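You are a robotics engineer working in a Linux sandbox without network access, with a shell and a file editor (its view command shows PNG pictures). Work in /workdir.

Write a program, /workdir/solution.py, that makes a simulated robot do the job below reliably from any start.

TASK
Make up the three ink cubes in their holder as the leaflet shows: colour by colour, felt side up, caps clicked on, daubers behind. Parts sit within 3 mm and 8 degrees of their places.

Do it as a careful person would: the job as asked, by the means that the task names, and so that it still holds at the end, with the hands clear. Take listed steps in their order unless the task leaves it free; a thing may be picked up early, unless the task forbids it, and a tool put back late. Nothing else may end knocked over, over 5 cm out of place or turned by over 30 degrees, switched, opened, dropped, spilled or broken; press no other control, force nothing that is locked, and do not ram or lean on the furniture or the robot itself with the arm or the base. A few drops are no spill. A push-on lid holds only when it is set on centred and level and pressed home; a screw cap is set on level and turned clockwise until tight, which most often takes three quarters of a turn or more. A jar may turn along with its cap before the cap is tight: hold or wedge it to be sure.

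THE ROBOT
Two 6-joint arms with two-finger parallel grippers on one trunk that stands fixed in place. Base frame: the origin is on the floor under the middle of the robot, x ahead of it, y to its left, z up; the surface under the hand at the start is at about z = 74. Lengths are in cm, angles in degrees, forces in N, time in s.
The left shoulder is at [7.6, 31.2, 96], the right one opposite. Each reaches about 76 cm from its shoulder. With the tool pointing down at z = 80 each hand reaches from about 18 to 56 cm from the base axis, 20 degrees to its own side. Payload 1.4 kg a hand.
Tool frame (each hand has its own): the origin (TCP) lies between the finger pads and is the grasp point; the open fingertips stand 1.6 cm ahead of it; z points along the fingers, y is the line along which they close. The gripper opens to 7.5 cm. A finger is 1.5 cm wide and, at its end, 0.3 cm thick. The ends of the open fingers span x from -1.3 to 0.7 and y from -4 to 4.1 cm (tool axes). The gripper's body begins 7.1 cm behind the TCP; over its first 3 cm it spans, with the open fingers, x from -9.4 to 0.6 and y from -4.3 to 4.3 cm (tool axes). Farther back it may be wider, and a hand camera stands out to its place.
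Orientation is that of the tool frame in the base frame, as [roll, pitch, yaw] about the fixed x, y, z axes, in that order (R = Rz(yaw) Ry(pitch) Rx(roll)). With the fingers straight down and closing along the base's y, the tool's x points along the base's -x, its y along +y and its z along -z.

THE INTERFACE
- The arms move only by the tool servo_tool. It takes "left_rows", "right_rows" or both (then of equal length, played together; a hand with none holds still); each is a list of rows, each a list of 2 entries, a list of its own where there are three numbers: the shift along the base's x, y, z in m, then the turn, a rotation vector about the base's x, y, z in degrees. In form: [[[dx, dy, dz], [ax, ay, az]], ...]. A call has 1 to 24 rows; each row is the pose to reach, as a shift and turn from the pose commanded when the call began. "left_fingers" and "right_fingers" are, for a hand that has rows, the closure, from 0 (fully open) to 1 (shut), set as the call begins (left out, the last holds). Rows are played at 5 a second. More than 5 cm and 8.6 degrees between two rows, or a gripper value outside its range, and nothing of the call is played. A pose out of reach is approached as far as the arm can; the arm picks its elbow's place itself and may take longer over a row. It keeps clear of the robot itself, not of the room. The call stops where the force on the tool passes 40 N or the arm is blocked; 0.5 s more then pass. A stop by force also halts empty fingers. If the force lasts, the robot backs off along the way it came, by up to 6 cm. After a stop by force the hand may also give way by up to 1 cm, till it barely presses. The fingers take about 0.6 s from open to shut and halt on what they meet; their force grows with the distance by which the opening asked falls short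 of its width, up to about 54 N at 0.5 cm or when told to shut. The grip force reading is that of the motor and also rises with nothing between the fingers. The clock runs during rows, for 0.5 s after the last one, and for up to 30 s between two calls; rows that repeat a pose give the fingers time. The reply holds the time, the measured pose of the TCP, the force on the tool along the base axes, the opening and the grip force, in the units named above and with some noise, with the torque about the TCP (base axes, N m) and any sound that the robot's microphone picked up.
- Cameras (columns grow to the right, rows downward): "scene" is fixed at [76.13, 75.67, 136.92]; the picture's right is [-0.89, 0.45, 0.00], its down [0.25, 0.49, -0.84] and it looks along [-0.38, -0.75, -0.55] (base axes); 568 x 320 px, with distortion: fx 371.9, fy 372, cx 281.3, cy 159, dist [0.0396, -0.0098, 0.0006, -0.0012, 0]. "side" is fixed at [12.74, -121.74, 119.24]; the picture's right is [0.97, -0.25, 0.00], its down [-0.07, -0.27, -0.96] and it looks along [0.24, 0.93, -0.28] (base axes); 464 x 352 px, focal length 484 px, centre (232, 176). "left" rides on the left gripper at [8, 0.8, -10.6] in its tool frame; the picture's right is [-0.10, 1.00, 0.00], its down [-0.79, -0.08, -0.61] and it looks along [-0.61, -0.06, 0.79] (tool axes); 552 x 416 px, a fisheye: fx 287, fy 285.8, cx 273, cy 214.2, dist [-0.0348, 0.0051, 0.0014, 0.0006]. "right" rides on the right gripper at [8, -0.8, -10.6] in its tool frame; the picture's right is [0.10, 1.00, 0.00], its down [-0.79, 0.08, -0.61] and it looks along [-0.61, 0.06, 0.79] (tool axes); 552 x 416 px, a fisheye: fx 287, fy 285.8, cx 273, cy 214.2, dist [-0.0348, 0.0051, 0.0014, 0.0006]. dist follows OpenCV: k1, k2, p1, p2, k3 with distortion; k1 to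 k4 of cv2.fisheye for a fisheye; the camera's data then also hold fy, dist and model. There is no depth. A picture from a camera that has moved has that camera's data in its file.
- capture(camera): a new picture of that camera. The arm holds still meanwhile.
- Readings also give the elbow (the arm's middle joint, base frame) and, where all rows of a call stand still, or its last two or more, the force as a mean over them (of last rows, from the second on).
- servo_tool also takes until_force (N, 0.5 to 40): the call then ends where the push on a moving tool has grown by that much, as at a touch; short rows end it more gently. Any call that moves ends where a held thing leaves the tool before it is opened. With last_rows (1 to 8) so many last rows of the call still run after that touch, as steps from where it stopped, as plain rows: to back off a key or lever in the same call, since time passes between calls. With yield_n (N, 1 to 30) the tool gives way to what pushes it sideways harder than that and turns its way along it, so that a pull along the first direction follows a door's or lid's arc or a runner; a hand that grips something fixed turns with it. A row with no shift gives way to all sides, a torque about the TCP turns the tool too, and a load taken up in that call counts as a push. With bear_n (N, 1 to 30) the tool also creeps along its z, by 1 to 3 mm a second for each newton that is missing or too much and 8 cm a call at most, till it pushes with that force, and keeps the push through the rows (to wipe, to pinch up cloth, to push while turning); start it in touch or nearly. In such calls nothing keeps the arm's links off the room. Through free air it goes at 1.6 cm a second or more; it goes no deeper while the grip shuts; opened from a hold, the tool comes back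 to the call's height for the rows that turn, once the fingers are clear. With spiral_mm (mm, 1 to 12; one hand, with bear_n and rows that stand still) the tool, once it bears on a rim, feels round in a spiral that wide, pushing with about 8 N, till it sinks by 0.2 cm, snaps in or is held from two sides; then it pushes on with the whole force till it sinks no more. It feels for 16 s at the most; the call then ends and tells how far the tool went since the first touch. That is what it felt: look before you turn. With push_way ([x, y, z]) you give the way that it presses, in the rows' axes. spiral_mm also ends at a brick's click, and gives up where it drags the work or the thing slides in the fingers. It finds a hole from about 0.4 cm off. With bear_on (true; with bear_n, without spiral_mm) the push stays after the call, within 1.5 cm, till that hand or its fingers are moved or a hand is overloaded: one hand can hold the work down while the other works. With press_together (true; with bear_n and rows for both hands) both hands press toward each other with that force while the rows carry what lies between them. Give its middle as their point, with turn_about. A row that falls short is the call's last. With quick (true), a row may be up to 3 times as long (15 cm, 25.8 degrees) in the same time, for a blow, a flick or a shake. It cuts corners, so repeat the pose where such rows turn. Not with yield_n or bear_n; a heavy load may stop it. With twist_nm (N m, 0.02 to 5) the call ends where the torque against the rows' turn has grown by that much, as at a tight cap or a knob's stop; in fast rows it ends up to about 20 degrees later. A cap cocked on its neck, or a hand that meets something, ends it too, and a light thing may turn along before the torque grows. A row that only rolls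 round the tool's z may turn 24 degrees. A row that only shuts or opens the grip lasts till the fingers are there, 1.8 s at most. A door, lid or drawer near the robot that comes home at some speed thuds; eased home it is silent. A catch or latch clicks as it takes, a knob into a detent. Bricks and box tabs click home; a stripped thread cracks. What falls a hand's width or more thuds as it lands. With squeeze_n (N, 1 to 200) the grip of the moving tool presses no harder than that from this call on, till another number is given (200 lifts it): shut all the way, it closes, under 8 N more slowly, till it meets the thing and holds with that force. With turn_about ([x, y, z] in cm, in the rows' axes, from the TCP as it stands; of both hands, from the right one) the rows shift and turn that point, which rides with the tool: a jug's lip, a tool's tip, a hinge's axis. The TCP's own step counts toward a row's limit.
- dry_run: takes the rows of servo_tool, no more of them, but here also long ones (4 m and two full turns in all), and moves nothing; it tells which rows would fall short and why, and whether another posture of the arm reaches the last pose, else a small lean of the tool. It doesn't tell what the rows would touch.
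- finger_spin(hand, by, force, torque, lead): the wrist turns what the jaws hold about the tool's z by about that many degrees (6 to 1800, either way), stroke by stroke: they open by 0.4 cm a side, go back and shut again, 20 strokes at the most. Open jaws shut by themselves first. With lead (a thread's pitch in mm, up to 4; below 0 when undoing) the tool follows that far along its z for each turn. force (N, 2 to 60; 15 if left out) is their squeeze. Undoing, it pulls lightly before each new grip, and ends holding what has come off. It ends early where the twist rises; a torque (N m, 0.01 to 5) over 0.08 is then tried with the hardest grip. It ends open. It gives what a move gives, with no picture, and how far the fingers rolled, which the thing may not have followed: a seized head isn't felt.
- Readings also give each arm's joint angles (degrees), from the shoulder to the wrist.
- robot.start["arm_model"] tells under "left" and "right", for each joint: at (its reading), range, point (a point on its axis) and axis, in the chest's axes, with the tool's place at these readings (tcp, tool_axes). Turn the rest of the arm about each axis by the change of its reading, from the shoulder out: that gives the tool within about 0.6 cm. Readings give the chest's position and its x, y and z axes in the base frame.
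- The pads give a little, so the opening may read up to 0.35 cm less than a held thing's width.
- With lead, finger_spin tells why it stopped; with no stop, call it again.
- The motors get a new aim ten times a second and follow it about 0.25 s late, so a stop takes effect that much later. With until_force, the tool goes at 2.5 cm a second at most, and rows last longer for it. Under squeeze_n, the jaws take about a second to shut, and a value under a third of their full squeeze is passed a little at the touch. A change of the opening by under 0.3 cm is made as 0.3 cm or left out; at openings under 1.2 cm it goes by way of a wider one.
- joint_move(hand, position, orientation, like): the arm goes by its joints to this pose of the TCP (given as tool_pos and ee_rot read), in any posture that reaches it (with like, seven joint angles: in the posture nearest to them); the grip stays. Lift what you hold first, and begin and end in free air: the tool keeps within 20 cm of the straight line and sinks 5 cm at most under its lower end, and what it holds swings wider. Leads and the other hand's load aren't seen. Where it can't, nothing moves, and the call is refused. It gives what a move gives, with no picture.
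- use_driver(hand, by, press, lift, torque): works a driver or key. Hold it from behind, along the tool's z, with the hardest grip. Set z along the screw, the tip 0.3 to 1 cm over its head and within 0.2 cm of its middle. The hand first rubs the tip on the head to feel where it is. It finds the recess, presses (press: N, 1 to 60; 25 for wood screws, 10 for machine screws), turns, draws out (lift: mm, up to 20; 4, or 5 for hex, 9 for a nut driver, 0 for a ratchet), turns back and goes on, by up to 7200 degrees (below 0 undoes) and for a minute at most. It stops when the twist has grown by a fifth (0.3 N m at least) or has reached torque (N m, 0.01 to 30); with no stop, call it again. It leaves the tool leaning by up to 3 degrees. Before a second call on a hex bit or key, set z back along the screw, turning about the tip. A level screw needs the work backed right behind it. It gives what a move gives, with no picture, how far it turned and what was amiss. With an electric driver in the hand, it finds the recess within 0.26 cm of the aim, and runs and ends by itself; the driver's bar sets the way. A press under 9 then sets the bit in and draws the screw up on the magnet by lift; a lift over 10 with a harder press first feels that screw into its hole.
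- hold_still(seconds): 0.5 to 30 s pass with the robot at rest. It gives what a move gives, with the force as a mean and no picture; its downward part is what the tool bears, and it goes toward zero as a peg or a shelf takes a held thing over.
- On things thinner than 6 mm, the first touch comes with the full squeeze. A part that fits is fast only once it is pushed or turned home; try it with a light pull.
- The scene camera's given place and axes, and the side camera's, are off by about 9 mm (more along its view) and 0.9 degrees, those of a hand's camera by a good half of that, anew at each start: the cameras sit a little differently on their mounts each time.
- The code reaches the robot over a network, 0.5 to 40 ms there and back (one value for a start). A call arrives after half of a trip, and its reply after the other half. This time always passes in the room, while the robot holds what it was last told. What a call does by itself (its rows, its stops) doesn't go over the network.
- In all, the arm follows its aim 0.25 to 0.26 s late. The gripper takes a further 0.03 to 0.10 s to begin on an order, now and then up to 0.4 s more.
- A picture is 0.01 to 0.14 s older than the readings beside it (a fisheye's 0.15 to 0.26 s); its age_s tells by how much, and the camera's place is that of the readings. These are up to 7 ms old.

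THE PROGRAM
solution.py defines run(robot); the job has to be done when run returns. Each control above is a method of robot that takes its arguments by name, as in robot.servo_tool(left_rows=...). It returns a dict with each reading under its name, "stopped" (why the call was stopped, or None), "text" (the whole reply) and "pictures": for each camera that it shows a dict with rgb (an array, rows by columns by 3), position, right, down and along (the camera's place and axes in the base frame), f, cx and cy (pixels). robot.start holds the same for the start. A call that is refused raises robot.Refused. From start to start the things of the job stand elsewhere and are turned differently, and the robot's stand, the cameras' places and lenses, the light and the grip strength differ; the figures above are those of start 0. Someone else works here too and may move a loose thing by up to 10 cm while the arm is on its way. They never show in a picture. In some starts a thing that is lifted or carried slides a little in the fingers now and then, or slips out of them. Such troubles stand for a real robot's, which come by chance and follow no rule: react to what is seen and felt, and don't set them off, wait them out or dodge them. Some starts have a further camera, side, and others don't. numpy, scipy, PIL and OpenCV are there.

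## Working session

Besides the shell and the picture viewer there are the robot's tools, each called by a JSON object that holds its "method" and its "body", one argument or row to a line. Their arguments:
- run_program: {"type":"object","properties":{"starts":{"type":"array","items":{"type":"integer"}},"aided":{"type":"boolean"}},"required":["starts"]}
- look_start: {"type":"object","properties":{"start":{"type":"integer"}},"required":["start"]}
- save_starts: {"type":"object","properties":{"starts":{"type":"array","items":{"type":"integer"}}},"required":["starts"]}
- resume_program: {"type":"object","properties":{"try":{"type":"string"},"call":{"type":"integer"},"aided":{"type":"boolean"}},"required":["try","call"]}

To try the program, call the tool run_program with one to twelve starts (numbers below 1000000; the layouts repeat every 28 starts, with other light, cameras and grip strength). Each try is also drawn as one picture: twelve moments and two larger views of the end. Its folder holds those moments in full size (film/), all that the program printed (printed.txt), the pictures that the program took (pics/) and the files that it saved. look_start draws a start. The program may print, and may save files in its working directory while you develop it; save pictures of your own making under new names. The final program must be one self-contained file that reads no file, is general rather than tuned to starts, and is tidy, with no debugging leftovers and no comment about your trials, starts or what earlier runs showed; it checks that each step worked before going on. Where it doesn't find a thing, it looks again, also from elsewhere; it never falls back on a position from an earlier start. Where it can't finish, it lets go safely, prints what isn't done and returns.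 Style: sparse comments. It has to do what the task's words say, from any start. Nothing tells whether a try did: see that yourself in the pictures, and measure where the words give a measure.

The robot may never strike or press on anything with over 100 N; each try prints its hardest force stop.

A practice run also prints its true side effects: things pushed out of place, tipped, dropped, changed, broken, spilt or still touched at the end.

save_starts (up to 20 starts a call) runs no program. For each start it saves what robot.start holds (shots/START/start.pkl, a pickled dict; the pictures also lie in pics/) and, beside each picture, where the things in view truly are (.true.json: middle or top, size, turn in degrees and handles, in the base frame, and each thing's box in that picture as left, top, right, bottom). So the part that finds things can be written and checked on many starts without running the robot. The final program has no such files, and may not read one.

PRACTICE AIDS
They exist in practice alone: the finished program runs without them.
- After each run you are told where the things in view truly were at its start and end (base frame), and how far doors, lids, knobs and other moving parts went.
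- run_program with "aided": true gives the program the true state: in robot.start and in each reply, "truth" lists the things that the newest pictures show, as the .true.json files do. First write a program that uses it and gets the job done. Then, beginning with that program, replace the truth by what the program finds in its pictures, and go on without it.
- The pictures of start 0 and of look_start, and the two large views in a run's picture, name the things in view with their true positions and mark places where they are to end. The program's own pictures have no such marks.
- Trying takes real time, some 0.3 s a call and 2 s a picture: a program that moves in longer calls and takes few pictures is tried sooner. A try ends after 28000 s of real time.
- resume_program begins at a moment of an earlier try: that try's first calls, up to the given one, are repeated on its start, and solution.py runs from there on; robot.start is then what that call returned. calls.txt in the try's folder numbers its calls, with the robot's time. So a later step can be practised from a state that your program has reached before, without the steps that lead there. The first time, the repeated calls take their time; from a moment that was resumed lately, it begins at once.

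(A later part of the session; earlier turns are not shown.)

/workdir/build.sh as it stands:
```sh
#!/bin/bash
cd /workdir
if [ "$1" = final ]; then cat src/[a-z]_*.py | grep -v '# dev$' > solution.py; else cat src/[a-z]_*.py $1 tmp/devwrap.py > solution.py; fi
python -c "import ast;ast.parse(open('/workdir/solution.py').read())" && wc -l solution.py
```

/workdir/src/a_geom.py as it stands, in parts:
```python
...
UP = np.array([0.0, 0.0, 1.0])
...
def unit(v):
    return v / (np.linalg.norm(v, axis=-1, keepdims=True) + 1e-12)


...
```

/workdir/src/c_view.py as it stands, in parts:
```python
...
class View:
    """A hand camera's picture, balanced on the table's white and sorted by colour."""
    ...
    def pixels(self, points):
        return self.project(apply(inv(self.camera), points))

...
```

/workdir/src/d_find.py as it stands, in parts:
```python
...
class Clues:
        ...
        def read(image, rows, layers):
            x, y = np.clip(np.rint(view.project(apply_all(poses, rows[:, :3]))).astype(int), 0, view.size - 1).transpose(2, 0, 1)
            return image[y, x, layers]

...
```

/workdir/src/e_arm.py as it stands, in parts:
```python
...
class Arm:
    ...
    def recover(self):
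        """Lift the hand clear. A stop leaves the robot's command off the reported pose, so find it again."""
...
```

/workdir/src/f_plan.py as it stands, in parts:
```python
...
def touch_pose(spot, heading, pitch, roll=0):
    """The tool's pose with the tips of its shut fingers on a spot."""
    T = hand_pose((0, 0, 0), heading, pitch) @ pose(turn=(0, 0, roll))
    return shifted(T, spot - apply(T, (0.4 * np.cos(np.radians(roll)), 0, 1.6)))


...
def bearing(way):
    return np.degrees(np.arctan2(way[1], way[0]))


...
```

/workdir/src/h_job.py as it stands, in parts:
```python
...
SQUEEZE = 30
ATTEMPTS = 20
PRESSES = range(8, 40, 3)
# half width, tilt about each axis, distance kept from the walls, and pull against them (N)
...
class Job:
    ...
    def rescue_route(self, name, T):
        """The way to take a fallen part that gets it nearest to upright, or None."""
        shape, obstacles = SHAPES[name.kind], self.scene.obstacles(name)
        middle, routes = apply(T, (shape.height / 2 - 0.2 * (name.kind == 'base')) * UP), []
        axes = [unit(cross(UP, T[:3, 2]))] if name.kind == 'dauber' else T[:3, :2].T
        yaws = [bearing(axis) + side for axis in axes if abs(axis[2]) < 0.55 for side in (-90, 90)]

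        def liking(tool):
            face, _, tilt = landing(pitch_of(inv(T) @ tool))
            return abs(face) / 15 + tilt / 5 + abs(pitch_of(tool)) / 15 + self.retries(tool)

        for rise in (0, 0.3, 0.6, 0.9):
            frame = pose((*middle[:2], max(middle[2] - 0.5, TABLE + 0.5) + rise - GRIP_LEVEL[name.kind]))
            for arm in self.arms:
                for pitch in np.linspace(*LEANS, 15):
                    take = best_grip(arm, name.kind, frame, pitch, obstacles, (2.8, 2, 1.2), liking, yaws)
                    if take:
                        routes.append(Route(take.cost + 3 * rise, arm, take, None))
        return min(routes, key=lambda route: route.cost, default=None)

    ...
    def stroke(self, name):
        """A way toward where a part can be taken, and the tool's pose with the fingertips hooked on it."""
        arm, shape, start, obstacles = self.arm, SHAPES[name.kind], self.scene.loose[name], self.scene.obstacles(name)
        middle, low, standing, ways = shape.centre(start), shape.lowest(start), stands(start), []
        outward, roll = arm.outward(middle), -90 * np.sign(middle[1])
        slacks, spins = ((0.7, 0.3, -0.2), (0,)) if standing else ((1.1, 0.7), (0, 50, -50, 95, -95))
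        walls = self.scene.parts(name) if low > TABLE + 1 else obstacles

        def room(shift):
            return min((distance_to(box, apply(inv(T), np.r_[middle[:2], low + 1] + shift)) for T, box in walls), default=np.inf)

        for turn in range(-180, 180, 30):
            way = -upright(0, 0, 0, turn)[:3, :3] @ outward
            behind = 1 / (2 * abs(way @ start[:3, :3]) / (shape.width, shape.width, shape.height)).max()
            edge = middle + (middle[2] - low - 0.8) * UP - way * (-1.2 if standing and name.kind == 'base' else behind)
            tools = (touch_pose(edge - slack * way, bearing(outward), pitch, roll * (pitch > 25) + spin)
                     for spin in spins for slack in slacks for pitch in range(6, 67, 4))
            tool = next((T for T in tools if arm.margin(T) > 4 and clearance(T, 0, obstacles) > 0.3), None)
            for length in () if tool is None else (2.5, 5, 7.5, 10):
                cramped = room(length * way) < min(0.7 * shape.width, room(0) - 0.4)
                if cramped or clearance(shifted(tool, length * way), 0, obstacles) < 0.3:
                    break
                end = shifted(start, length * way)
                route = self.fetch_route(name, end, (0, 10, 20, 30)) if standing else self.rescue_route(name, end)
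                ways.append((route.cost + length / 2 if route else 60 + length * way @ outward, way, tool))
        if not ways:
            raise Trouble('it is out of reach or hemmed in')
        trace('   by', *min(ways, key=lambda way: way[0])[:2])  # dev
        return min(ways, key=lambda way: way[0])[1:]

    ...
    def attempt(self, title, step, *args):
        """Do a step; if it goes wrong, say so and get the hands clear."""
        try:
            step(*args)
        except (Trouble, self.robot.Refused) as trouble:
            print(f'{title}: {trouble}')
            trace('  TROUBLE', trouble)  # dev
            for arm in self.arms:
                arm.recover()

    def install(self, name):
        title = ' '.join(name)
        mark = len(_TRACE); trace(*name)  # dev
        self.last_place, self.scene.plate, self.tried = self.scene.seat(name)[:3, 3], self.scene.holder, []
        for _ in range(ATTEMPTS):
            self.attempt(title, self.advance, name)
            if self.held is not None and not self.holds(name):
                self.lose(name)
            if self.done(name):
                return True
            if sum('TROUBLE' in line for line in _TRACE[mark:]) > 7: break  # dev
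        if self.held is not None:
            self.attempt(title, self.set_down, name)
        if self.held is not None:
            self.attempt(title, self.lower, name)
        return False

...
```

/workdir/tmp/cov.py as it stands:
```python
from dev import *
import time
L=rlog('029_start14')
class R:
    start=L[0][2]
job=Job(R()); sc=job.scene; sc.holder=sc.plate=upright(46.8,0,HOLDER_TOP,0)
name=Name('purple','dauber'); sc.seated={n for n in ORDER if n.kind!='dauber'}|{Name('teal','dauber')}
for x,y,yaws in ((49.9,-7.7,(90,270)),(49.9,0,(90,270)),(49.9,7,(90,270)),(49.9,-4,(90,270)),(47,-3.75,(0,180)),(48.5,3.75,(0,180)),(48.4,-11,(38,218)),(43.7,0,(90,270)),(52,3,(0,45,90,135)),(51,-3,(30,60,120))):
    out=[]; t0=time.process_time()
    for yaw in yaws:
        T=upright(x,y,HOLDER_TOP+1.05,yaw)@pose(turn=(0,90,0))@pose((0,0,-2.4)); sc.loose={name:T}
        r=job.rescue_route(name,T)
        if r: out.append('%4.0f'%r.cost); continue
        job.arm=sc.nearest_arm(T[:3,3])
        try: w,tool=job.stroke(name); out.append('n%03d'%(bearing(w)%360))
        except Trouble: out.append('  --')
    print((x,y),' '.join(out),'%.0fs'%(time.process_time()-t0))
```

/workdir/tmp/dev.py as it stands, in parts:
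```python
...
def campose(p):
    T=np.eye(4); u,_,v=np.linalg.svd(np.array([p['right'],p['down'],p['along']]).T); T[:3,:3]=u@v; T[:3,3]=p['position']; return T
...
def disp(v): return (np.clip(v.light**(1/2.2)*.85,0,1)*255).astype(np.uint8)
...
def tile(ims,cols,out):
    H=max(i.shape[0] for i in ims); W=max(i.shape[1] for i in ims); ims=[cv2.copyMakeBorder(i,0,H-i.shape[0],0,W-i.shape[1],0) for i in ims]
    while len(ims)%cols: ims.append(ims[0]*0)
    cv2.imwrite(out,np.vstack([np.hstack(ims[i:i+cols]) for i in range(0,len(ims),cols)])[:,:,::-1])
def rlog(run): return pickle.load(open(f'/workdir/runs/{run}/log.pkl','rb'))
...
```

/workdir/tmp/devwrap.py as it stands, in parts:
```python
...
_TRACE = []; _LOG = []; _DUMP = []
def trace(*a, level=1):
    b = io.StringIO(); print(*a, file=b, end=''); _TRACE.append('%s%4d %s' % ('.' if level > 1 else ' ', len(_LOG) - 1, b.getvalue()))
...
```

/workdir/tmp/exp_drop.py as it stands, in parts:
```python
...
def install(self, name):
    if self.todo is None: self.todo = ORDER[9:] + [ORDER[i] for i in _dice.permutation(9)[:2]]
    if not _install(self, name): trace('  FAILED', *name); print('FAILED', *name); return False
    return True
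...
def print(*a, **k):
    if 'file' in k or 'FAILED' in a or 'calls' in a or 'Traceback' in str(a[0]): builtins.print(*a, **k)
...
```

```bash
cd /workdir; python - <<'E'
p='src/h_job.py'; s=open(p).read()
s=s.replace("        for rise in (0, 0.3, 0.6, 0.9):\n","        for rise in (0, 0.25) if name.kind == 'dauber' else (0, 0.3, 0.6, 0.9):\n")
s=s.replace("""        slacks, spins = ((0.7, 0.3, -0.2), (0,)) if standing else ((1.1, 0.7), (0, 50, -50, 95, -95))
""","""        level, slacks = (shape.height - 0.8, (0.7, 0.3, -0.2)) if standing else (0.8, (1.2, 0.8))
""")
s=s.replace("""            edge = middle + (middle[2] - low - 0.8) * UP - way * (-1.2 if standing and name.kind == 'base' else behind)
            tools = (touch_pose(edge - slack * way, bearing(outward), pitch, roll * (pitch > 25) + spin)
                     for spin in spins for slack in slacks for pitch in range(6, 67, 4))
""","""            edge = np.r_[middle[:2], low + level] - way * (-1.2 if standing and name.kind == 'base' else behind)
            tools = (touch_pose(edge - slack * way, bearing(outward), pitch, roll * (pitch > 25))
                     for slack in slacks for pitch in range(6, 67, 4))
""")
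s=s.replace("ATTEMPTS = 20\n","MOST_STEPS, MOST_SETBACKS = 60, 6\n")
s=s.replace('''        """Do a step; if it goes wrong, say so and get the hands clear."""
        try:
            step(*args)
        except (Trouble, self.robot.Refused) as trouble:
            print(f'{title}: {trouble}')
            trace('  TROUBLE', trouble)  # dev
            for arm in self.arms:
                arm.recover()
''','''        """Do a step; if it goes wrong, say so, get the hands clear and give False."""
        try:
            step(*args)
            return True
        except (Trouble, self.robot.Refused) as trouble:
            print(f'{title}: {trouble}')
            trace('  TROUBLE', trouble)  # dev
            for arm in self.arms:
                arm.recover()
            return False
''')
s=s.replace("""        title = ' '.join(name)
        mark = len(_TRACE); trace(*name)  # dev
""","""        title, setbacks = ' '.join(name), 0
        mark = len(_TRACE); trace(*name)  # dev
""")
s=s.replace("""        for _ in range(ATTEMPTS):
            self.attempt(title, self.advance, name)
""","""        for _ in range(MOST_STEPS):
            setbacks = 0 if self.attempt(title, self.advance, name) else setbacks + 1
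""")
s=s.replace("""            if sum('TROUBLE' in line for line in _TRACE[mark:]) > 7: break  # dev
""","""            if setbacks == MOST_SETBACKS:
                break
            if sum('TROUBLE' in line for line in _TRACE[mark:]) > 9: break  # dev
""")
open(p,'w').write(s)
E
cd tmp; python cov.py; cd ..; sed -i 's/ORDER\[9:\] + \[ORDER\[i\] for i in _dice.permutation(9)\[:2\]\]/ORDER[9:] + [ORDER[i] for i in _dice.permutation(9)[:1]]/' tmp/exp_drop.py; ./build.sh tmp/exp_drop.py
```

```text
(49.9, -7.7)   --   -- 0s
(49.9, 0) n094 n265 0s
(49.9, 7) n092 n092 1s
(49.9, -4)    7    9 0s
(47, -3.75) n182 n182 1s
(48.5, 3.75) n358 n358 1s
(48.4, -11) n204 n204 1s
(43.7, 0)   --   -- 0s
(52, 3)    9    9    7    8 0s
(51, -3)   12   13    7 0s
1880 solution.py
```

{"method": "run_program", "body": {
  "starts": [8,10,16,2,13],
  "aided": true
}}

```text
start 8: the program ran to its end; ended at 1378 s after 726 calls; force stops 0; side effects: none; picture: runs/032_start8/film.png
truly, at the start (base frame, cm): orange cube base middle [47.8, -39.4, 75.0], turned -4.0 degrees; orange felt insert middle [41.0, -3.9, 74.7], turned -165.0 degrees; orange ink dauber middle [53.2, 29.0, 76.4], turned -124.0 degrees; purple cube base middle [44.5, 20.6, 75.0], turned 49.0 degrees; purple felt insert middle [60.0, 1.8, 74.7], turned 153.0 degrees; purple ink dauber middle [35.3, -18.4, 76.4], turned 64.0 degrees; teal cube base middle [31.6, 22.4, 75.0], turned 90.0 degrees; teal felt insert middle [54.4, -17.4, 74.7], turned -94.0 degrees; teal ink dauber middle [61.9, -5.1, 76.4], turned -96.0 degrees; orange cube cap middle [39.7, 31.3, 74.8], turned 66.0 degrees; purple cube cap middle [41.7, -21.9, 74.8], turned -53.0 degrees; teal cube cap middle [64.8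, 21.3, 74.8], turned -118.0 degrees
truly, at the end (base frame, cm): orange cube base middle [46.8, 7.4, 76.3], turned 90.0 degrees; orange felt insert middle [46.9, 7.4, 77.4], turned 180.0 degrees; orange ink dauber middle [52.6, 7.5, 77.7], turned 118.0 degrees; purple cube base middle [46.8, 0.0, 76.3], turned 90.0 degrees; purple felt insert middle [46.8, 0.0, 77.4], turned 180.0 degrees; purple ink dauber middle [52.6, 0.0, 77.7], turned 177.0 degrees; teal cube base middle [46.8, -7.5, 76.3], turned 180.0 degrees; teal felt insert middle [46.8, -7.4, 77.4], turned -90.0 degrees; teal ink dauber middle [52.6, -7.5, 77.7], turned 20.0 degrees; orange cube cap middle [46.8, 7.4, 77.7], turned 90.0 degrees; purple cube cap middle [46.8, 0.0, 77.7], turned -89.0 degrees; teal cube cap middle [46.8, -7.5, 77.7], turned -90.0 degrees
calls 727 pics 158 cpu 55

start 10: the program ran to its end; ended at 1182 s after 625 calls; force stops 0; side effects: none; picture: runs/032_start10/film.png
truly, at the start (base frame, cm): orange cube base middle [55.8, -41.8, 75.0], turned -126.0 degrees; orange felt insert middle [68.4, -30.0, 74.7], turned 72.0 degrees; orange ink dauber middle [40.6, 24.6, 76.4], turned -119.0 degrees; purple cube base middle [42.0, 15.8, 75.0], turned 154.0 degrees; purple felt insert middle [59.2, -5.6, 74.7], turned 128.0 degrees; purple ink dauber middle [43.1, -27.1, 76.4], turned -125.0 degrees; teal cube base middle [37.7, 32.7, 75.0], turned 32.0 degrees; teal felt insert middle [59.4, 1.5, 74.7], turned 92.0 degrees; teal ink dauber middle [55.0, -19.4, 76.4], turned 180.0 degrees; orange cube cap middle [58.9, 19.7, 74.8], turned -87.0 degrees; purple cube cap middle [38.8, -10.6, 74.8], turned -49.0 degrees; teal cube cap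 middle [68.4, 26.3, 74.8], turned -120.0 degrees
truly, at the end (base frame, cm): orange cube base middle [46.8, 7.5, 76.3], turned -90.0 degrees; orange felt insert middle [46.7, 7.5, 77.4], turned 180.0 degrees; orange ink dauber middle [40.6, 24.6, 76.4], turned -119.0 degrees; purple cube base middle [46.8, 0.0, 76.3], turned 180.0 degrees; purple felt insert middle [46.8, 0.0, 77.4], turned 90.0 degrees; purple ink dauber middle [52.1, -5.3, 77.1], turned -109.0 degrees; teal cube base middle [46.8, -7.5, 76.3], turned -1.0 degrees; teal felt insert middle [46.9, -7.6, 77.4], turned -1.0 degrees; teal ink dauber middle [52.6, -7.5, 77.7], turned -133.0 degrees; orange cube cap middle [46.8, 7.5, 77.7], turned -90.0 degrees; purple cube cap middle [46.8, 0.0, 77.7], turned 0.0 degrees; teal cube cap middle [46.8, -7.5, 77.7], turned 179.0 degrees
FAILED purple dauber
calls 626 pics 141 cpu 48

start 16: the program ran to its end; ended at 1311 s after 706 calls; force stops 0; side effects: none; picture: runs/032_start16/film.png
truly, at the start (base frame, cm): orange cube base middle [59.9, -56.0, 75.0], turned -134.0 degrees; orange felt insert middle [50.1, -37.3, 74.7], turned -73.0 degrees; orange ink dauber middle [58.8, 1.9, 76.4], turned -97.0 degrees; purple cube base middle [34.9, -4.0, 75.0], turned 12.0 degrees; purple felt insert middle [62.0, -12.0, 74.7], turned -13.0 degrees; purple ink dauber middle [44.6, -39.8, 76.4], turned -13.0 degrees; teal cube base middle [36.2, 10.4, 75.0], turned -156.0 degrees; teal felt insert middle [58.7, -20.0, 74.7], turned -71.0 degrees; teal ink dauber middle [65.1, -21.2, 76.4], turned -103.0 degrees; orange cube cap middle [51.5, 15.5, 74.8], turned -112.0 degrees; purple cube cap middle [37.7, -31.4,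 74.8], turned -104.0 degrees; teal cube cap middle [62.1, 12.0, 74.8], turned -51.0 degrees
truly, at the end (base frame, cm): orange cube base middle [46.8, -7.6, 76.3], turned -90.0 degrees; orange felt insert middle [46.8, -7.6, 77.4], turned -90.0 degrees; orange ink dauber middle [52.6, -7.6, 77.7], turned 171.0 degrees; purple cube base middle [46.7, -15.0, 76.3], turned 0.0 degrees; purple felt insert middle [46.8, -14.9, 77.4], turned 0.0 degrees; purple ink dauber middle [52.6, -15.0, 77.7], turned 53.0 degrees; teal cube base middle [46.8, -22.5, 76.3], turned 180.0 degrees; teal felt insert middle [46.8, -22.5, 77.4], turned -90.0 degrees; teal ink dauber middle [52.6, -22.6, 77.7], turned 152.0 degrees; orange cube cap middle [46.8, -7.6, 77.7], turned -90.0 degrees; purple cube cap middle [46.7, -15.0, 77.7], turned -90.0 degrees; teal cube cap middle [46.8, -22.5, 77.7], turned -90.0 degrees
calls 707 pics 169 cpu 51

start 2: the program ran to its end; ended at 1382 s after 726 calls; force stops 0; side effects: none; picture: runs/032_start2/film.png
truly, at the start (base frame, cm): orange cube base middle [25.6, -12.3, 75.0], turned 101.0 degrees; orange felt insert middle [47.4, -43.8, 74.7], turned -120.0 degrees; orange ink dauber middle [60.6, 10.1, 76.4], turned -79.0 degrees; purple cube base middle [54.4, 11.9, 75.0], turned 31.0 degrees; purple felt insert middle [60.5, -1.7, 74.7], turned 106.0 degrees; purple ink dauber middle [58.5, -25.6, 76.4], turned 132.0 degrees; teal cube base middle [29.7, -0.6, 75.0], turned 53.0 degrees; teal felt insert middle [49.0, -25.2, 74.7], turned -71.0 degrees; teal ink dauber middle [57.2, -8.9, 76.4], turned 8.0 degrees; orange cube cap middle [37.2, 8.0, 74.8], turned 117.0 degrees; purple cube cap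 middle [36.3, -19.3, 74.8], turned 90.0 degrees; teal cube cap middle [58.9, 20.5, 74.8], turned -69.0 degrees
truly, at the end (base frame, cm): orange cube base middle [46.8, 2.5, 76.3], turned 180.0 degrees; orange felt insert middle [46.8, 2.5, 77.4], turned -90.0 degrees; orange ink dauber middle [52.6, 2.5, 77.7], turned -171.0 degrees; purple cube base middle [46.8, -5.0, 76.3], turned 90.0 degrees; purple felt insert middle [46.8, -5.0, 77.4], turned 0.0 degrees; purple ink dauber middle [52.6, -5.1, 77.7], turned 121.0 degrees; teal cube base middle [46.8, -12.5, 76.3], turned 0.0 degrees; teal felt insert middle [46.9, -12.5, 77.4], turned -90.0 degrees; teal ink dauber middle [52.6, -12.6, 77.7], turned -47.0 degrees; orange cube cap middle [46.8, 2.5, 77.7], turned 180.0 degrees; purple cube cap middle [46.8, -5.0, 77.7], turned 90.0 degrees; teal cube cap middle [46.8, -12.5, 77.7], turned 180.0 degrees
calls 727 pics 165 cpu 65

start 13: the program ran to its end; ended at 1853 s after 968 calls; force stops 0; side effects: none; picture: runs/032_start13/film.png
truly, at the start (base frame, cm): orange cube base middle [36.2, -21.5, 75.0], turned -35.0 degrees; orange felt insert middle [58.6, -46.5, 74.7], turned 1.0 degrees; orange ink dauber middle [64.7, 2.1, 76.4], turned -127.0 degrees; purple cube base middle [57.9, 2.3, 75.0], turned -126.0 degrees; purple felt insert middle [62.9, -7.1, 74.7], turned -44.0 degrees; purple ink dauber middle [39.4, -28.9, 76.4], turned 66.0 degrees; teal cube base middle [40.3, 22.0, 75.0], turned 22.0 degrees; teal felt insert middle [48.0, -45.1, 74.7], turned -144.0 degrees; teal ink dauber middle [48.6, -37.5, 76.4], turned -77.0 degrees; orange cube cap middle [51.0, 18.3, 74.8], turned -54.0 degrees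; purple cube cap middle [40.7, -34.3, 74.8], turned -92.0 degrees; teal cube cap middle [50.3, 2.3, 74.8], turned -108.0 degrees
truly, at the end (base frame, cm): orange cube base middle [46.8, -7.6, 76.3], turned -90.0 degrees; orange felt insert middle [46.8, -7.6, 77.4], turned 0.0 degrees; orange ink dauber middle [52.5, -7.6, 77.7], turned -172.0 degrees; purple cube base middle [46.8, -15.0, 76.3], turned 180.0 degrees; purple felt insert middle [46.8, -15.0, 77.4], turned -90.0 degrees; purple ink dauber middle [52.6, -15.0, 77.7], turned -136.0 degrees; teal cube base middle [46.8, -22.5, 76.3], turned -90.0 degrees; teal felt insert middle [46.8, -22.5, 77.4], turned 180.0 degrees; teal ink dauber middle [52.6, -22.5, 77.7], turned 152.0 degrees; orange cube cap middle [46.8, -7.6, 77.7], turned 0.0 degrees; purple cube cap middle [46.8, -15.0, 77.7], turned 0.0 degrees; teal cube cap middle [46.8, -22.5, 77.7], turned 90.0 degrees
calls 969 pics 216 cpu 94
```

```bash
cd /workdir/tmp; cat > lf.py <<'E'
from dev import *
L=rlog('032_start2'); best=[]
for i,l in enumerate(L):
    if l[0]!='capture': continue
    pic=list(l[2]['pictures'].values())[0]; C=campose(pic)
    P=np.array([78,-5,83.]); d=P-C[:3,3]; best.append((np.linalg.norm(d)+40*(1-unit(d)@C[:3,2]),i))
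ims=[]
for _,i in sorted(best)[:1]:
    pic=list(L[i][2]['pictures'].values())[0]; v=View(pic,campose(pic))
    yy,zz=np.meshgrid(np.arange(22,-32,-.04),np.arange(96,73,-.04))
    px=v.pixels(np.stack([74+0.4*(zz-74),yy,zz],-1)).astype(np.float32)
    ims.append(cv2.remap(disp(v),px,None,cv2.INTER_CUBIC))
tile(ims,1,'a.png')
E
python lf.py; ls /workdir/tmp/*.png /workdir/pics | head -30
```

```text
/workdir/tmp/a.png
/workdir/tmp/a1.png
/workdir/tmp/a2.png
/workdir/tmp/b.png
/workdir/tmp/m1.png
/workdir/tmp/m2.png

/workdir/pics:
```

View /workdir/tmp/a.png

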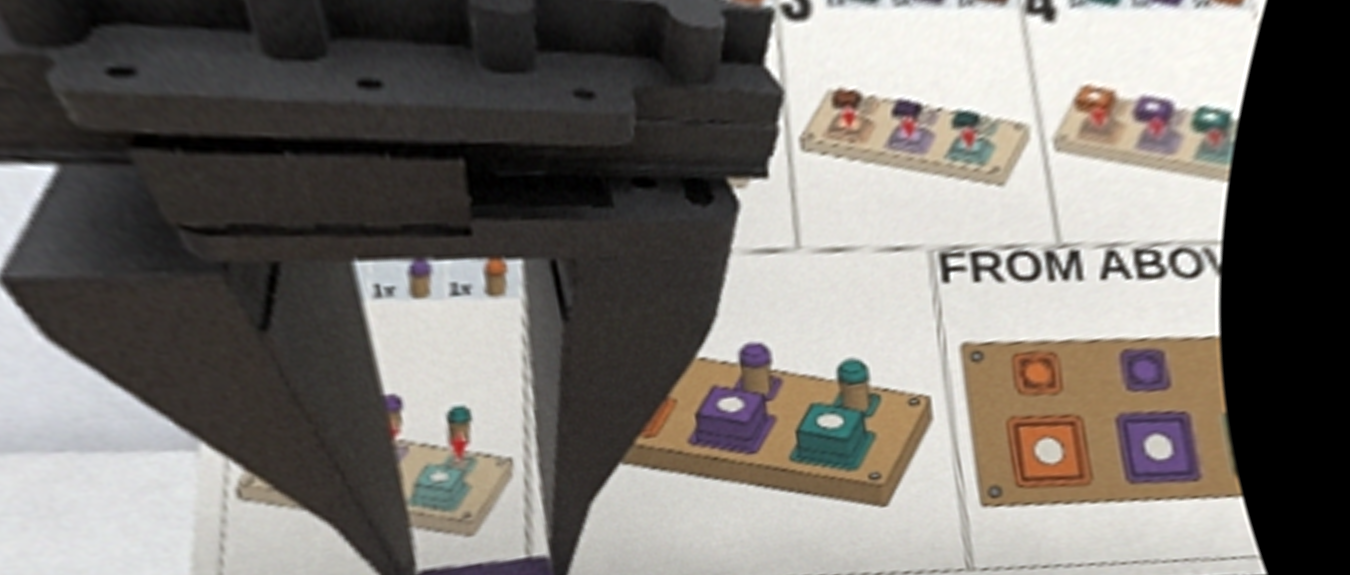

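```bash
cd /workdir; ./build.sh; cat > tmp/ok.py <<'E'
# ok.py RUNPREFIX : what the runs' folders hold
import sys,glob,os
print(os.listdir(sorted(glob.glob('/workdir/runs/'+sys.argv[1]+'*'))[0]))
E
python tmp/ok.py 032; df -h /workdir | tail -1; du -sh runs
```

```text
1833 solution.py
['film', 'calls.txt', 'solution.py', 'trace.txt', 'printed.txt', 'pics', 'dump.pkl', 'log.pkl', 'film.png']
/dev/vda        252G   14G   68G  17% /
12G	runs
```

{"method": "run_program", "body": {
  "starts": [40,41,42,43,44,45,46,47,48,49]
}}

```text
start 40: the program ran to its end; ended at 982 s after 546 calls; force stops 0; side effects: none; picture: runs/033_start40/film.png
truly, at the start (base frame, cm): orange cube base middle [59.3, -39.1, 75.0], turned 21.0 degrees; orange felt insert middle [43.2, -24.2, 74.7], turned 81.0 degrees; orange ink dauber middle [53.9, 24.2, 76.4], turned -76.0 degrees; purple cube base middle [40.2, -8.9, 75.0], turned 147.0 degrees; purple felt insert middle [48.7, 26.8, 74.7], turned -141.0 degrees; purple ink dauber middle [36.0, -32.0, 76.4], turned -74.0 degrees; teal cube base middle [55.4, 12.9, 75.0], turned 24.0 degrees; teal felt insert middle [60.0, -11.3, 74.7], turned 88.0 degrees; teal ink dauber middle [58.5, -19.1, 76.4], turned -51.0 degrees; orange cube cap middle [39.1, 26.2, 74.8], turned -117.0 degrees; purple cube cap middle [33.0, -18.8, 74.8], turned -118.0 degrees; teal cube cap middle [63.2, 19.8, 74.8], turned -84.0 degrees
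truly, at the end (base frame, cm): orange cube base middle [46.8, 2.5, 76.3], turned 0.0 degrees; orange felt insert middle [46.9, 2.4, 77.4], turned 90.0 degrees; orange ink dauber middle [52.6, 2.5, 77.7], turned -78.0 degrees; purple cube base middle [46.8, -5.0, 76.3], turned 180.0 degrees; purple felt insert middle [46.9, -4.9, 77.4], turned 180.0 degrees; purple ink dauber middle [52.6, -5.0, 77.7], turned -60.0 degrees; teal cube base middle [46.7, -12.5, 76.3], turned -90.0 degrees; teal felt insert middle [46.7, -12.6, 77.4], turned 90.0 degrees; teal ink dauber middle [52.6, -12.5, 77.7], turned -67.0 degrees; orange cube cap middle [46.8, 2.5, 77.7], turned -91.0 degrees; purple cube cap middle [46.8, -5.0, 77.7], turned 180.0 degrees; teal cube cap middle [46.7, -12.5, 77.7], turned -180.0 degrees
purple base: it does not go in
calls 547 pics 128 cpu 36

start 41: the program ran to its end; ended at 910 s after 512 calls; force stops 0; side effects: none; picture: runs/033_start41/film.png
truly, at the start (base frame, cm): orange cube base middle [36.2, -21.5, 75.0], turned -35.0 degrees; orange felt insert middle [58.6, -46.5, 74.7], turned 1.0 degrees; orange ink dauber middle [64.7, 2.1, 76.4], turned -127.0 degrees; purple cube base middle [57.9, 2.3, 75.0], turned -126.0 degrees; purple felt insert middle [62.9, -7.1, 74.7], turned -44.0 degrees; purple ink dauber middle [39.4, -28.9, 76.4], turned 66.0 degrees; teal cube base middle [40.3, 22.0, 75.0], turned 22.0 degrees; teal felt insert middle [48.0, -45.1, 74.7], turned -144.0 degrees; teal ink dauber middle [48.6, -37.5, 76.4], turned -77.0 degrees; orange cube cap middle [51.0, 18.3, 74.8], turned -54.0 degrees; purple cube cap middle [40.7, -34.3, 74.8], turned -92.0 degrees; teal cube cap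 middle [50.3, 2.3, 74.8], turned -108.0 degrees
truly, at the end (base frame, cm): orange cube base middle [46.8, -7.6, 76.3], turned -90.0 degrees; orange felt insert middle [46.8, -7.6, 77.4], turned 0.0 degrees; orange ink dauber middle [52.6, -7.5, 77.7], turned 142.0 degrees; purple cube base middle [46.8, -15.0, 76.3], turned 180.0 degrees; purple felt insert middle [46.7, -15.0, 77.4], turned -90.0 degrees; purple ink dauber middle [52.6, -15.1, 77.7], turned 65.0 degrees; teal cube base middle [46.8, -22.5, 76.3], turned -90.0 degrees; teal felt insert middle [46.8, -22.5, 77.4], turned -90.0 degrees; teal ink dauber middle [52.6, -22.6, 77.7], turned -63.0 degrees; orange cube cap middle [46.8, -7.6, 77.7], turned 0.0 degrees; purple cube cap middle [46.8, -15.0, 77.7], turned 0.0 degrees; teal cube cap middle [46.8, -22.5, 77.7], turned 180.0 degrees
orange cap: stopped in row 7 (left hand): the held thing left the tool; the commanded pose is now the measured one
calls 513 pics 123 cpu 32

start 42: the program ran to its end; ended at 864 s after 475 calls; force stops 0; side effects: none; picture: runs/033_start42/film.png
truly, at the start (base frame, cm): orange cube base middle [30.3, -27.3, 75.0], turned 36.0 degrees; orange felt insert middle [50.6, -31.7, 74.7], turned 27.0 degrees; orange ink dauber middle [42.0, 16.0, 76.4], turned -88.0 degrees; purple cube base middle [32.5, -11.3, 75.0], turned 164.0 degrees; purple felt insert middle [60.2, 27.1, 74.7], turned 170.0 degrees; purple ink dauber middle [31.0, -20.0, 76.4], turned -48.0 degrees; teal cube base middle [29.1, 15.4, 75.0], turned 60.0 degrees; teal felt insert middle [61.0, -12.3, 74.7], turned 39.0 degrees; teal ink dauber middle [52.4, -25.7, 76.4], turned -74.0 degrees; orange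 cube cap middle [50.8, 23.6, 74.8], turned -90.0 degrees; purple cube cap middle [43.1, -25.4, 74.8], turned -77.0 degrees; teal cube cap middle [53.5, 16.2, 74.8], turned -104.0 degrees
truly, at the end (base frame, cm): orange cube base middle [46.8, 2.5, 76.3], turned 0.0 degrees; orange felt insert middle [46.8, 2.5, 77.4], turned 0.0 degrees; orange ink dauber middle [52.6, 2.5, 77.7], turned -88.0 degrees; purple cube base middle [46.8, -5.0, 76.3], turned 90.0 degrees; purple felt insert middle [46.8, -4.9, 77.4], turned -180.0 degrees; purple ink dauber middle [52.6, -5.0, 77.7], turned -78.0 degrees; teal cube base middle [46.8, -12.5, 76.3], turned 0.0 degrees; teal felt insert middle [46.9, -12.5, 77.4], turned 0.0 degrees; teal ink dauber middle [52.6, -12.6, 77.7], turned -74.0 degrees; orange cube cap middle [46.8, 2.5, 77.7], turned -90.0 degrees; purple cube cap middle [46.8, -5.0, 77.7], turned -90.0 degrees; teal cube cap middle [46.8, -12.5, 77.7], turned 90.0 degrees
calls 476 pics 114 cpu 36

start 43: the program ran to its end; ended at 804 s after 455 calls; force stops 0; side effects: none; picture: runs/033_start43/film.png
truly, at the start (base frame, cm): orange cube base middle [44.0, -39.6, 75.0], turned 32.0 degrees; orange felt insert middle [40.3, -8.6, 74.7], turned -107.0 degrees; orange ink dauber middle [50.7, 21.8, 76.4], turned -91.0 degrees; purple cube base middle [57.5, 3.3, 75.0], turned 104.0 degrees; purple felt insert middle [56.8, 23.5, 74.7], turned -64.0 degrees; purple ink dauber middle [37.8, -26.8, 76.4], turned -53.0 degrees; teal cube base middle [39.9, 15.9, 75.0], turned -173.0 degrees; teal felt insert middle [62.7, 11.5, 74.7], turned -9.0 degrees; teal ink dauber middle [50.7, -23.0, 76.4], turned -122.0 degrees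; orange cube cap middle [41.3, 31.3, 74.8], turned -104.0 degrees; purple cube cap middle [54.3, -17.3, 74.8], turned -79.0 degrees; teal cube cap middle [56.4, 16.8, 74.8], turned -85.0 degrees
truly, at the end (base frame, cm): orange cube base middle [46.8, 7.5, 76.3], turned 90.0 degrees; orange felt insert middle [46.8, 7.4, 77.4], turned -90.0 degrees; orange ink dauber middle [52.6, 7.4, 77.7], turned -77.0 degrees; purple cube base middle [46.8, -0.1, 76.3], turned 90.0 degrees; purple felt insert middle [46.7, 0.0, 77.4], turned -90.0 degrees; purple ink dauber middle [52.6, 0.0, 77.7], turned -37.0 degrees; teal cube base middle [46.8, -7.6, 76.3], turned 180.0 degrees; teal felt insert middle [46.8, -7.6, 77.4], turned 0.0 degrees; teal ink dauber middle [52.6, -7.5, 77.7], turned -137.0 degrees; orange cube cap middle [46.8, 7.5, 77.7], turned -90.0 degrees; purple cube cap middle [46.8, -0.1, 77.7], turned -90.0 degrees; teal cube cap middle [46.8, -7.6, 77.7], turned -90.0 degrees
calls 456 pics 107 cpu 29

start 44: the program ran to its end; ended at 1055 s after 574 calls; force stops 0; side effects: none; picture: runs/033_start44/film.png
truly, at the start (base frame, cm): orange cube base middle [59.9, -56.0, 75.0], turned -134.0 degrees; orange felt insert middle [50.1, -37.3, 74.7], turned -73.0 degrees; orange ink dauber middle [58.8, 1.9, 76.4], turned -97.0 degrees; purple cube base middle [34.9, -4.0, 75.0], turned 12.0 degrees; purple felt insert middle [62.0, -12.0, 74.7], turned -13.0 degrees; purple ink dauber middle [44.6, -39.8, 76.4], turned -13.0 degrees; teal cube base middle [36.2, 10.4, 75.0], turned -156.0 degrees; teal felt insert middle [58.7, -20.0, 74.7], turned -71.0 degrees; teal ink dauber middle [65.1, -21.2, 76.4], turned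 -103.0 degrees; orange cube cap middle [51.5, 15.5, 74.8], turned -112.0 degrees; purple cube cap middle [37.7, -31.4, 74.8], turned -104.0 degrees; teal cube cap middle [62.1, 12.0, 74.8], turned -51.0 degrees
truly, at the end (base frame, cm): orange cube base middle [46.8, -7.6, 76.3], turned -90.0 degrees; orange felt insert middle [46.8, -7.6, 77.4], turned -90.0 degrees; orange ink dauber middle [52.6, -7.6, 77.7], turned -98.0 degrees; purple cube base middle [46.8, -15.0, 76.3], turned -90.0 degrees; purple felt insert middle [46.8, -15.0, 77.4], turned 0.0 degrees; purple ink dauber middle [52.6, -15.0, 77.7], turned 2.0 degrees; teal cube base middle [46.8, -22.5, 76.3], turned 180.0 degrees; teal felt insert middle [46.8, -22.5, 77.4], turned -90.0 degrees; teal ink dauber middle [52.6, -22.5, 77.7], turned -118.0 degrees; orange cube cap middle [46.8, -7.6, 77.7], turned -90.0 degrees; purple cube cap middle [46.8, -15.0, 77.7], turned -90.0 degrees; teal cube cap middle [46.8, -22.5, 77.7], turned -90.0 degrees
teal base: stopped in row 7 (right hand): the held thing left the tool; the commanded pose is now the measured one
purple base: it is not where it was
calls 575 pics 141 cpu 56

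start 45: the program ran to its end; ended at 855 s after 485 calls; force stops 0; side effects: none; picture: runs/033_start45/film.png
truly, at the start (base frame, cm): orange cube base middle [59.5, -26.5, 75.0], turned 78.0 degrees; orange felt insert middle [58.3, 1.4, 74.7], turned 122.0 degrees; orange ink dauber middle [49.1, 23.0, 76.4], turned -110.0 degrees; purple cube base middle [39.3, -3.2, 75.0], turned 65.0 degrees; purple felt insert middle [35.7, 8.5, 74.7], turned -180.0 degrees; purple ink dauber middle [37.8, -36.7, 76.4], turned -22.0 degrees; teal cube base middle [57.3, 36.5, 75.0], turned 162.0 degrees; teal felt insert middle [45.5, -33.6, 74.7], turned 123.0 degrees; teal ink dauber middle [53.6, -20.8, 76.4], turned -104.0 degrees; orange cube cap middle [39.7, 16.9, 74.8], turned -68.0 degrees; purple cube cap middle [42.2, -19.4, 74.8], turned -122.0 degrees; teal cube cap middle [68.4, 18.4, 74.8], turned -65.0 degrees
truly, at the end (base frame, cm): orange cube base middle [46.8, 2.5, 76.3], turned 90.0 degrees; orange felt insert middle [46.9, 2.4, 77.4], turned 90.0 degrees; orange ink dauber middle [52.6, 2.5, 77.7], turned -110.0 degrees; purple cube base middle [46.7, -5.0, 76.3], turned 90.0 degrees; purple felt insert middle [46.8, -4.9, 77.4], turned 90.0 degrees; purple ink dauber middle [52.5, -5.0, 77.7], turned -7.0 degrees; teal cube base middle [46.8, -12.5, 76.3], turned 0.0 degrees; teal felt insert middle [46.8, -12.5, 77.4], turned 90.0 degrees; teal ink dauber middle [52.6, -12.5, 77.7], turned -119.0 degrees; orange cube cap middle [46.8, 2.5, 77.7], turned -90.0 degrees; purple cube cap middle [46.7, -5.0, 77.7], turned -180.0 degrees; teal cube cap middle [46.8, -12.5, 77.7], turned 180.0 degrees
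calls 486 pics 116 cpu 30

start 46: the program ran to its end; ended at 989 s after 551 calls; force stops 0; side effects: none; picture: runs/033_start46/film.png
truly, at the start (base frame, cm): orange cube base middle [63.6, -15.5, 75.0], turned -26.0 degrees; orange felt insert middle [53.5, -32.3, 74.7], turned 14.0 degrees; orange ink dauber middle [61.4, 16.5, 76.4], turned -55.0 degrees; purple cube base middle [55.5, 13.0, 75.0], turned -120.0 degrees; purple felt insert middle [35.1, 10.4, 74.7], turned 53.0 degrees; purple ink dauber middle [34.0, -33.0, 76.4], turned 104.0 degrees; teal cube base middle [57.3, 30.0, 75.0], turned 92.0 degrees; teal felt insert middle [41.1, -1.2, 74.7], turned -116.0 degrees; teal ink dauber middle [59.1, -7.3, 76.4], turned -78.0 degrees; orange cube cap middle [41.8, 14.4, 74.8], turned 96.0 degrees; purple cube cap middle [48.4, -23.1, 74.8], turned -76.0 degrees; teal cube cap middle [67.2, 9.9, 74.8], turned -73.0 degrees
truly, at the end (base frame, cm): orange cube base middle [46.8, 2.5, 76.3], turned 90.0 degrees; orange felt insert middle [46.8, 2.5, 77.4], turned 0.0 degrees; orange ink dauber middle [52.6, 2.5, 77.7], turned -40.0 degrees; purple cube base middle [46.8, -5.0, 76.3], turned -90.0 degrees; purple felt insert middle [46.8, -5.0, 77.4], turned 0.0 degrees; purple ink dauber middle [52.6, -5.0, 77.7], turned 103.0 degrees; teal cube base middle [46.8, -12.5, 76.3], turned 0.0 degrees; teal felt insert middle [46.8, -12.5, 77.4], turned -90.0 degrees; teal ink dauber middle [52.6, -12.5, 77.7], turned -108.0 degrees; orange cube cap middle [46.8, 2.5, 77.7], turned 90.0 degrees; purple cube cap middle [46.8, -5.0, 77.7], turned -90.0 degrees; teal cube cap middle [46.8, -12.5, 77.7], turned -180.0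 degrees
teal cap: the grip has to be planned anew
calls 552 pics 130 cpu 33

start 47: the program ran to its end; ended at 848 s after 466 calls; force stops 0; side effects: none; picture: runs/033_start47/film.png
truly, at the start (base frame, cm): orange cube base middle [48.5, -41.4, 75.0], turned 12.0 degrees; orange felt insert middle [63.5, -18.9, 74.7], turned -78.0 degrees; orange ink dauber middle [58.0, 14.1, 76.4], turned -104.0 degrees; purple cube base middle [41.1, 33.9, 75.0], turned 129.0 degrees; purple felt insert middle [57.1, -10.8, 74.7], turned 142.0 degrees; purple ink dauber middle [38.3, -26.1, 76.4], turned -162.0 degrees; teal cube base middle [62.1, 5.9, 75.0], turned 64.0 degrees; teal felt insert middle [33.8, 4.0, 74.7], turned -96.0 degrees; teal ink dauber middle [57.5, -18.0, 76.4], turned -75.0 degrees; orange cube cap middle [49.3, 24.9, 74.8], turned -177.0 degrees; purple cube cap middle [49.0, -15.5, 74.8], turned -97.0 degrees; teal cube cap middle [59.9, 22.6, 74.8], turned -115.0 degrees
truly, at the end (base frame, cm): orange cube base middle [46.8, 7.4, 76.3], turned 0.0 degrees; orange felt insert middle [46.8, 7.4, 77.4], turned -90.0 degrees; orange ink dauber middle [52.6, 7.4, 77.7], turned -89.0 degrees; purple cube base middle [46.8, -0.1, 76.3], turned 90.0 degrees; purple felt insert middle [46.7, -0.1, 77.4], turned 180.0 degrees; purple ink dauber middle [52.6, -0.1, 77.7], turned -147.0 degrees; teal cube base middle [46.8, -7.6, 76.3], turned 0.0 degrees; teal felt insert middle [46.8, -7.6, 77.4], turned -180.0 degrees; teal ink dauber middle [52.6, -7.6, 77.7], turned -90.0 degrees; orange cube cap middle [46.8, 7.4, 77.7], turned 180.0 degrees; purple cube cap middle [46.8, -0.1, 77.7], turned -180.0 degrees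; teal cube cap middle [46.8, -7.6, 77.7], turned -90.0 degrees
purple felt: the grip has to be planned anew
calls 467 pics 115 cpu 33

start 48: the program ran to its end; ended at 1296 s after 694 calls; force stops 0; side effects: none; picture: runs/033_start48/film.png
truly, at the start (base frame, cm): orange cube base middle [54.3, -37.9, 75.0], turned 35.0 degrees; orange felt insert middle [72.5, -38.0, 74.7], turned -141.0 degrees; orange ink dauber middle [45.9, 19.9, 76.4], turned -119.0 degrees; purple cube base middle [46.1, 34.7, 75.0], turned 106.0 degrees; purple felt insert middle [42.7, -8.4, 74.7], turned 157.0 degrees; purple ink dauber middle [36.7, -21.2, 76.4], turned -126.0 degrees; teal cube base middle [50.5, 14.7, 75.0], turned -5.0 degrees; teal felt insert middle [36.5, -35.5, 74.7], turned -32.0 degrees; teal ink dauber middle [59.7, -15.3, 76.4], turned -62.0 degrees; orange cube cap middle [37.9, 14.8, 74.8], turned -152.0 degrees; purple cube cap middle [46.7, -17.3, 74.8], turned -69.0 degrees; teal cube cap middle [55.7, 35.4, 74.8], turned 141.0 degrees
truly, at the end (base frame, cm): orange cube base middle [51.8, 7.5, 76.3], turned 180.0 degrees; orange felt insert middle [51.7, 7.5, 77.4], turned -90.0 degrees; orange ink dauber middle [57.6, 7.5, 77.7], turned -118.0 degrees; purple cube base middle [51.8, -0.1, 76.3], turned 90.0 degrees; purple felt insert middle [51.8, 0.0, 77.4], turned 180.0 degrees; purple ink dauber middle [57.6, 0.0, 77.7], turned -111.0 degrees; teal cube base middle [51.7, -7.5, 76.3], turned 0.0 degrees; teal felt insert middle [51.8, -7.5, 77.4], turned 0.0 degrees; teal ink dauber middle [57.7, -7.5, 77.7], turned -62.0 degrees; orange cube cap middle [51.8, 7.5, 77.7], turned -90.0 degrees;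 purple cube cap middle [51.8, -0.1, 77.7], turned -90.0 degrees; teal cube cap middle [51.7, -7.5, 77.7], turned 0.0 degrees
teal base: stopped in row 6 (left hand): the held thing left the tool; the commanded pose is now the measured one
orange felt: the grip missed
calls 695 pics 146 cpu 41

start 49: the program ran to its end; ended at 1165 s after 644 calls; force stops 0; side effects: none; picture: runs/033_start49/film.png
truly, at the start (base frame, cm): orange cube base middle [76.4, -28.7, 75.0], turned 116.0 degrees; orange felt insert middle [24.1, -22.4, 74.7], turned 150.0 degrees; orange ink dauber middle [52.9, 10.4, 76.4], turned -101.0 degrees; purple cube base middle [39.2, 0.7, 75.0], turned 75.0 degrees; purple felt insert middle [39.5, 19.0, 74.7], turned 18.0 degrees; purple ink dauber middle [41.9, -36.1, 76.4], turned -128.0 degrees; teal cube base middle [61.4, 29.0, 75.0], turned -172.0 degrees; teal felt insert middle [59.4, 1.7, 74.7], turned -167.0 degrees; teal ink dauber middle [65.2, -17.0, 76.4], turned -116.0 degrees; orange cube cap middle [33.5, 16.9, 74.8], turned 61.0 degrees; purple cube cap middle [42.6, -25.0, 74.8], turned -100.0 degrees; teal cube cap middle [58.5, 11.0, 74.8], turned -30.0 degrees
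truly, at the end (base frame, cm): orange cube base middle [46.8, 2.5, 76.3], turned 180.0 degrees; orange felt insert middle [46.9, 2.4, 77.4], turned -90.0 degrees; orange ink dauber middle [52.6, 2.5, 77.7], turned -86.0 degrees; purple cube base middle [46.7, -5.0, 76.3], turned 90.0 degrees; purple felt insert middle [46.7, -5.0, 77.4], turned 0.0 degrees; purple ink dauber middle [52.6, -5.0, 77.7], turned -114.0 degrees; teal cube base middle [46.8, -12.5, 76.3], turned -90.0 degrees; teal felt insert middle [46.8, -12.5, 77.4], turned 179.0 degrees; teal ink dauber middle [52.6, -12.6, 77.7], turned -132.0 degrees; orange cube cap middle [46.8, 2.5, 77.7], turned 90.0 degrees; purple cube cap middle [46.7, -5.0, 77.7], turned -90.0 degrees; teal cube cap middle [46.8, -12.5, 77.7], turned -90.0 degrees
teal base: it is not where it was
calls 645 pics 146 cpu 45
```

```bash
cd /workdir; show(){ grep -B$3 -A$4 "$2" runs/033_start$1/trace.txt | grep -v -E '^\..* gap ' | cut -c1-175; echo ---; }; show 40 'does not go' 42 2; show 48 'grip missed' 14 6; show 49 'not where' 6 14; show 44 'not where' 6 10; grep -c DOUBT runs/033_*/trace.txt
```

```text
  119   seat right heading -0 margin 27 tip 0.86
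  123    held 47 59 [-0.00 -0.01  0.02  0.01  0.03 -0.00] | slid 44 63 [ 0.00 -0.01  0.10  0.05 -2.17 -0.07]  w 3.95
. 123    holder 241 244 [ 0.03  0.07 -0.07  0.03  0.11  0.08]
. 127       push [ 0.36  0.32  1.36  5.11 -5.29 -0.03] corner [0.38 0.34 0.25]
. 128       push [ 0.21  0.06  1.32  5.32 -5.49 -0.28] corner [0.22 0.08 0.19]
. 129       push [ 0.20  0.33  1.24  0.97 -0.22  0.00] corner [0.20 0.33 0.45]
. 130    holder 239 240 [-0.02 -0.06 -0.07 -0.15  0.05  0.03]
  130    sunk [ 0.25  0.40  1.32  1.13 -0.28 -0.05]
  133    held 12 59 [ 0.00  0.05  0.01 -0.07  0.00 -0.05] | slid 48 66 [-0.62 -0.11 -0.01  0.73  8.78  0.22] SLID w 3.89
. 133    holder 241 243 [ 0.09  0.03  0.06  0.14 -0.10 -0.09]
  142       unsettled 0.24 0.51
. 143       push [ 0.48  0.39  1.55  5.16 -5.23 -0.08] corner [0.49 0.41 0.44]
. 144       push [ 0.42  0.20  1.48  5.56 -5.72 -0.42] corner [0.42 0.23 0.34]
. 145       push [ 0.64  0.37  1.23  1.35 -1.04 -0.16] corner [0.63 0.37 0.40]
. 146    holder 251 253 [-0.16 -0.04 -0.00 -0.20  0.23  0.00]
  146    sunk [ 0.81  0.42  1.27  1.60 -1.35 -0.16]
  149    held 37 69 [-0.03 -0.01  0.05  0.09 -0.15 -0.13] | slid 48 70 [-0.12  0.01 -0.06  0.15  4.97  0.21] SLID w 3.89
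. 149    holder 249 252 [ 0.12  0.06  0.03  0.17 -0.36 -0.00]
. 151       push [ 0.40  0.23  1.22  5.07 -5.07 -0.11] corner [0.41 0.25 0.12]
. 152       push [ 0.31  0.00  1.18  5.37 -5.56 -0.37] corner [0.32 0.03 0.05]
. 153       push [ 0.36  0.17  1.17  0.42 -0.58 -0.07] corner [0.36 0.17 0.39]
. 154    holder 244 248 [-0.08 -0.08 -0.01 -0.07  0.20 -0.08]
  154    sunk [ 0.40  0.26  1.18  0.50 -0.79 -0.01]
  156   TROUBLE it does not go in
  157   set down right [29.80  5.70 76.67] heading 56 pitch 24
---
. 366    sight 48 48 [-0.02  0.30  0.03 -0.20  0.09  1.10] z 73.74
  366   pick right [ 63.14 -36.38  76.24] heading -48 pitch 40 open 4.6 cost 3.6
. 370    sight 44 44 [ 0.17  0.05  0.22  0.02  0.35 -0.25] z 73.96
. 372    sight 46 46 [ 0.02 -0.05 -0.07 -0.07  0.36 -0.11] z 73.89
  380   TROUBLE the grip missed
  381   pick right [ 63.24 -37.07  76.39] heading 41 pitch 40 open 4.6 cost 3.9
. 385    sight 40 40 [ 1.32 -0.17 -0.09 -0.17  0.45  3.54] z 73.81
---
   86   pick right [28.05 -0.07 76.60] heading 36 pitch 0 open 5.8 cost 1.4
   90    sight 30 48 [  -0.32   -0.01    0.21    0.03    0.04 -179.54] z 74.21
   90   TROUBLE it is not where it was
.  94    holder 176 176 [-0.04  0.08 -0.05  0.27  0.02  0.16]
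   94    strays [28.10 -0.20]
  100       fits 83/0 81/0 73/2 72/2 72/3 54/180
  100    locate [28.10 -0.20 75.50] 3 score 83 [28.29 -0.05 75.05] axis [0.00 0.00 1.00] yaw 37
  100   pick right [28.29 -0.05 76.60] heading 127 pitch 0 open 5.8 cost 1.6
. 103    sight 69 71 [-0.13  0.14  0.20  0.01 -0.09 -0.24] z 74.20
---
  146   pick right [35.34 -3.87 76.60] heading 18 pitch 0 open 5.8 cost 1.4
. 150    holder 166 167 [ 0.05  0.12 -0.03  0.52  0.03  0.12]
  150    sight 48 69 [-0.03  0.05  0.20  0.01  0.04 -6.70] z 74.20
  150   TROUBLE it is not where it was
. 153    holder 236 238 [-0.03  0.11 -0.07  0.59 -0.05  0.13]
  153    strays [34.89 -4.09]
. 159    holder 209 209 [-0.11  0.23 -0.06  0.59  0.12  0.18]
. 159    holder 248 248 [ 0.03  0.00 -0.06  0.50 -0.04 -0.07]
. 159    holder 159 159 [-0.01 -0.11  0.01  0.46  0.13 -0.08]
  159       fits 84/0 83/0 75/5 75/5 63/21 54/180
---
runs/033_start40/trace.txt:1
runs/033_start41/trace.txt:0
runs/033_start42/trace.txt:1
runs/033_start43/trace.txt:1
runs/033_start44/trace.txt:1
runs/033_start45/trace.txt:0
runs/033_start46/trace.txt:1
runs/033_start47/trace.txt:1
runs/033_start48/trace.txt:2
runs/033_start49/trace.txt:1
```

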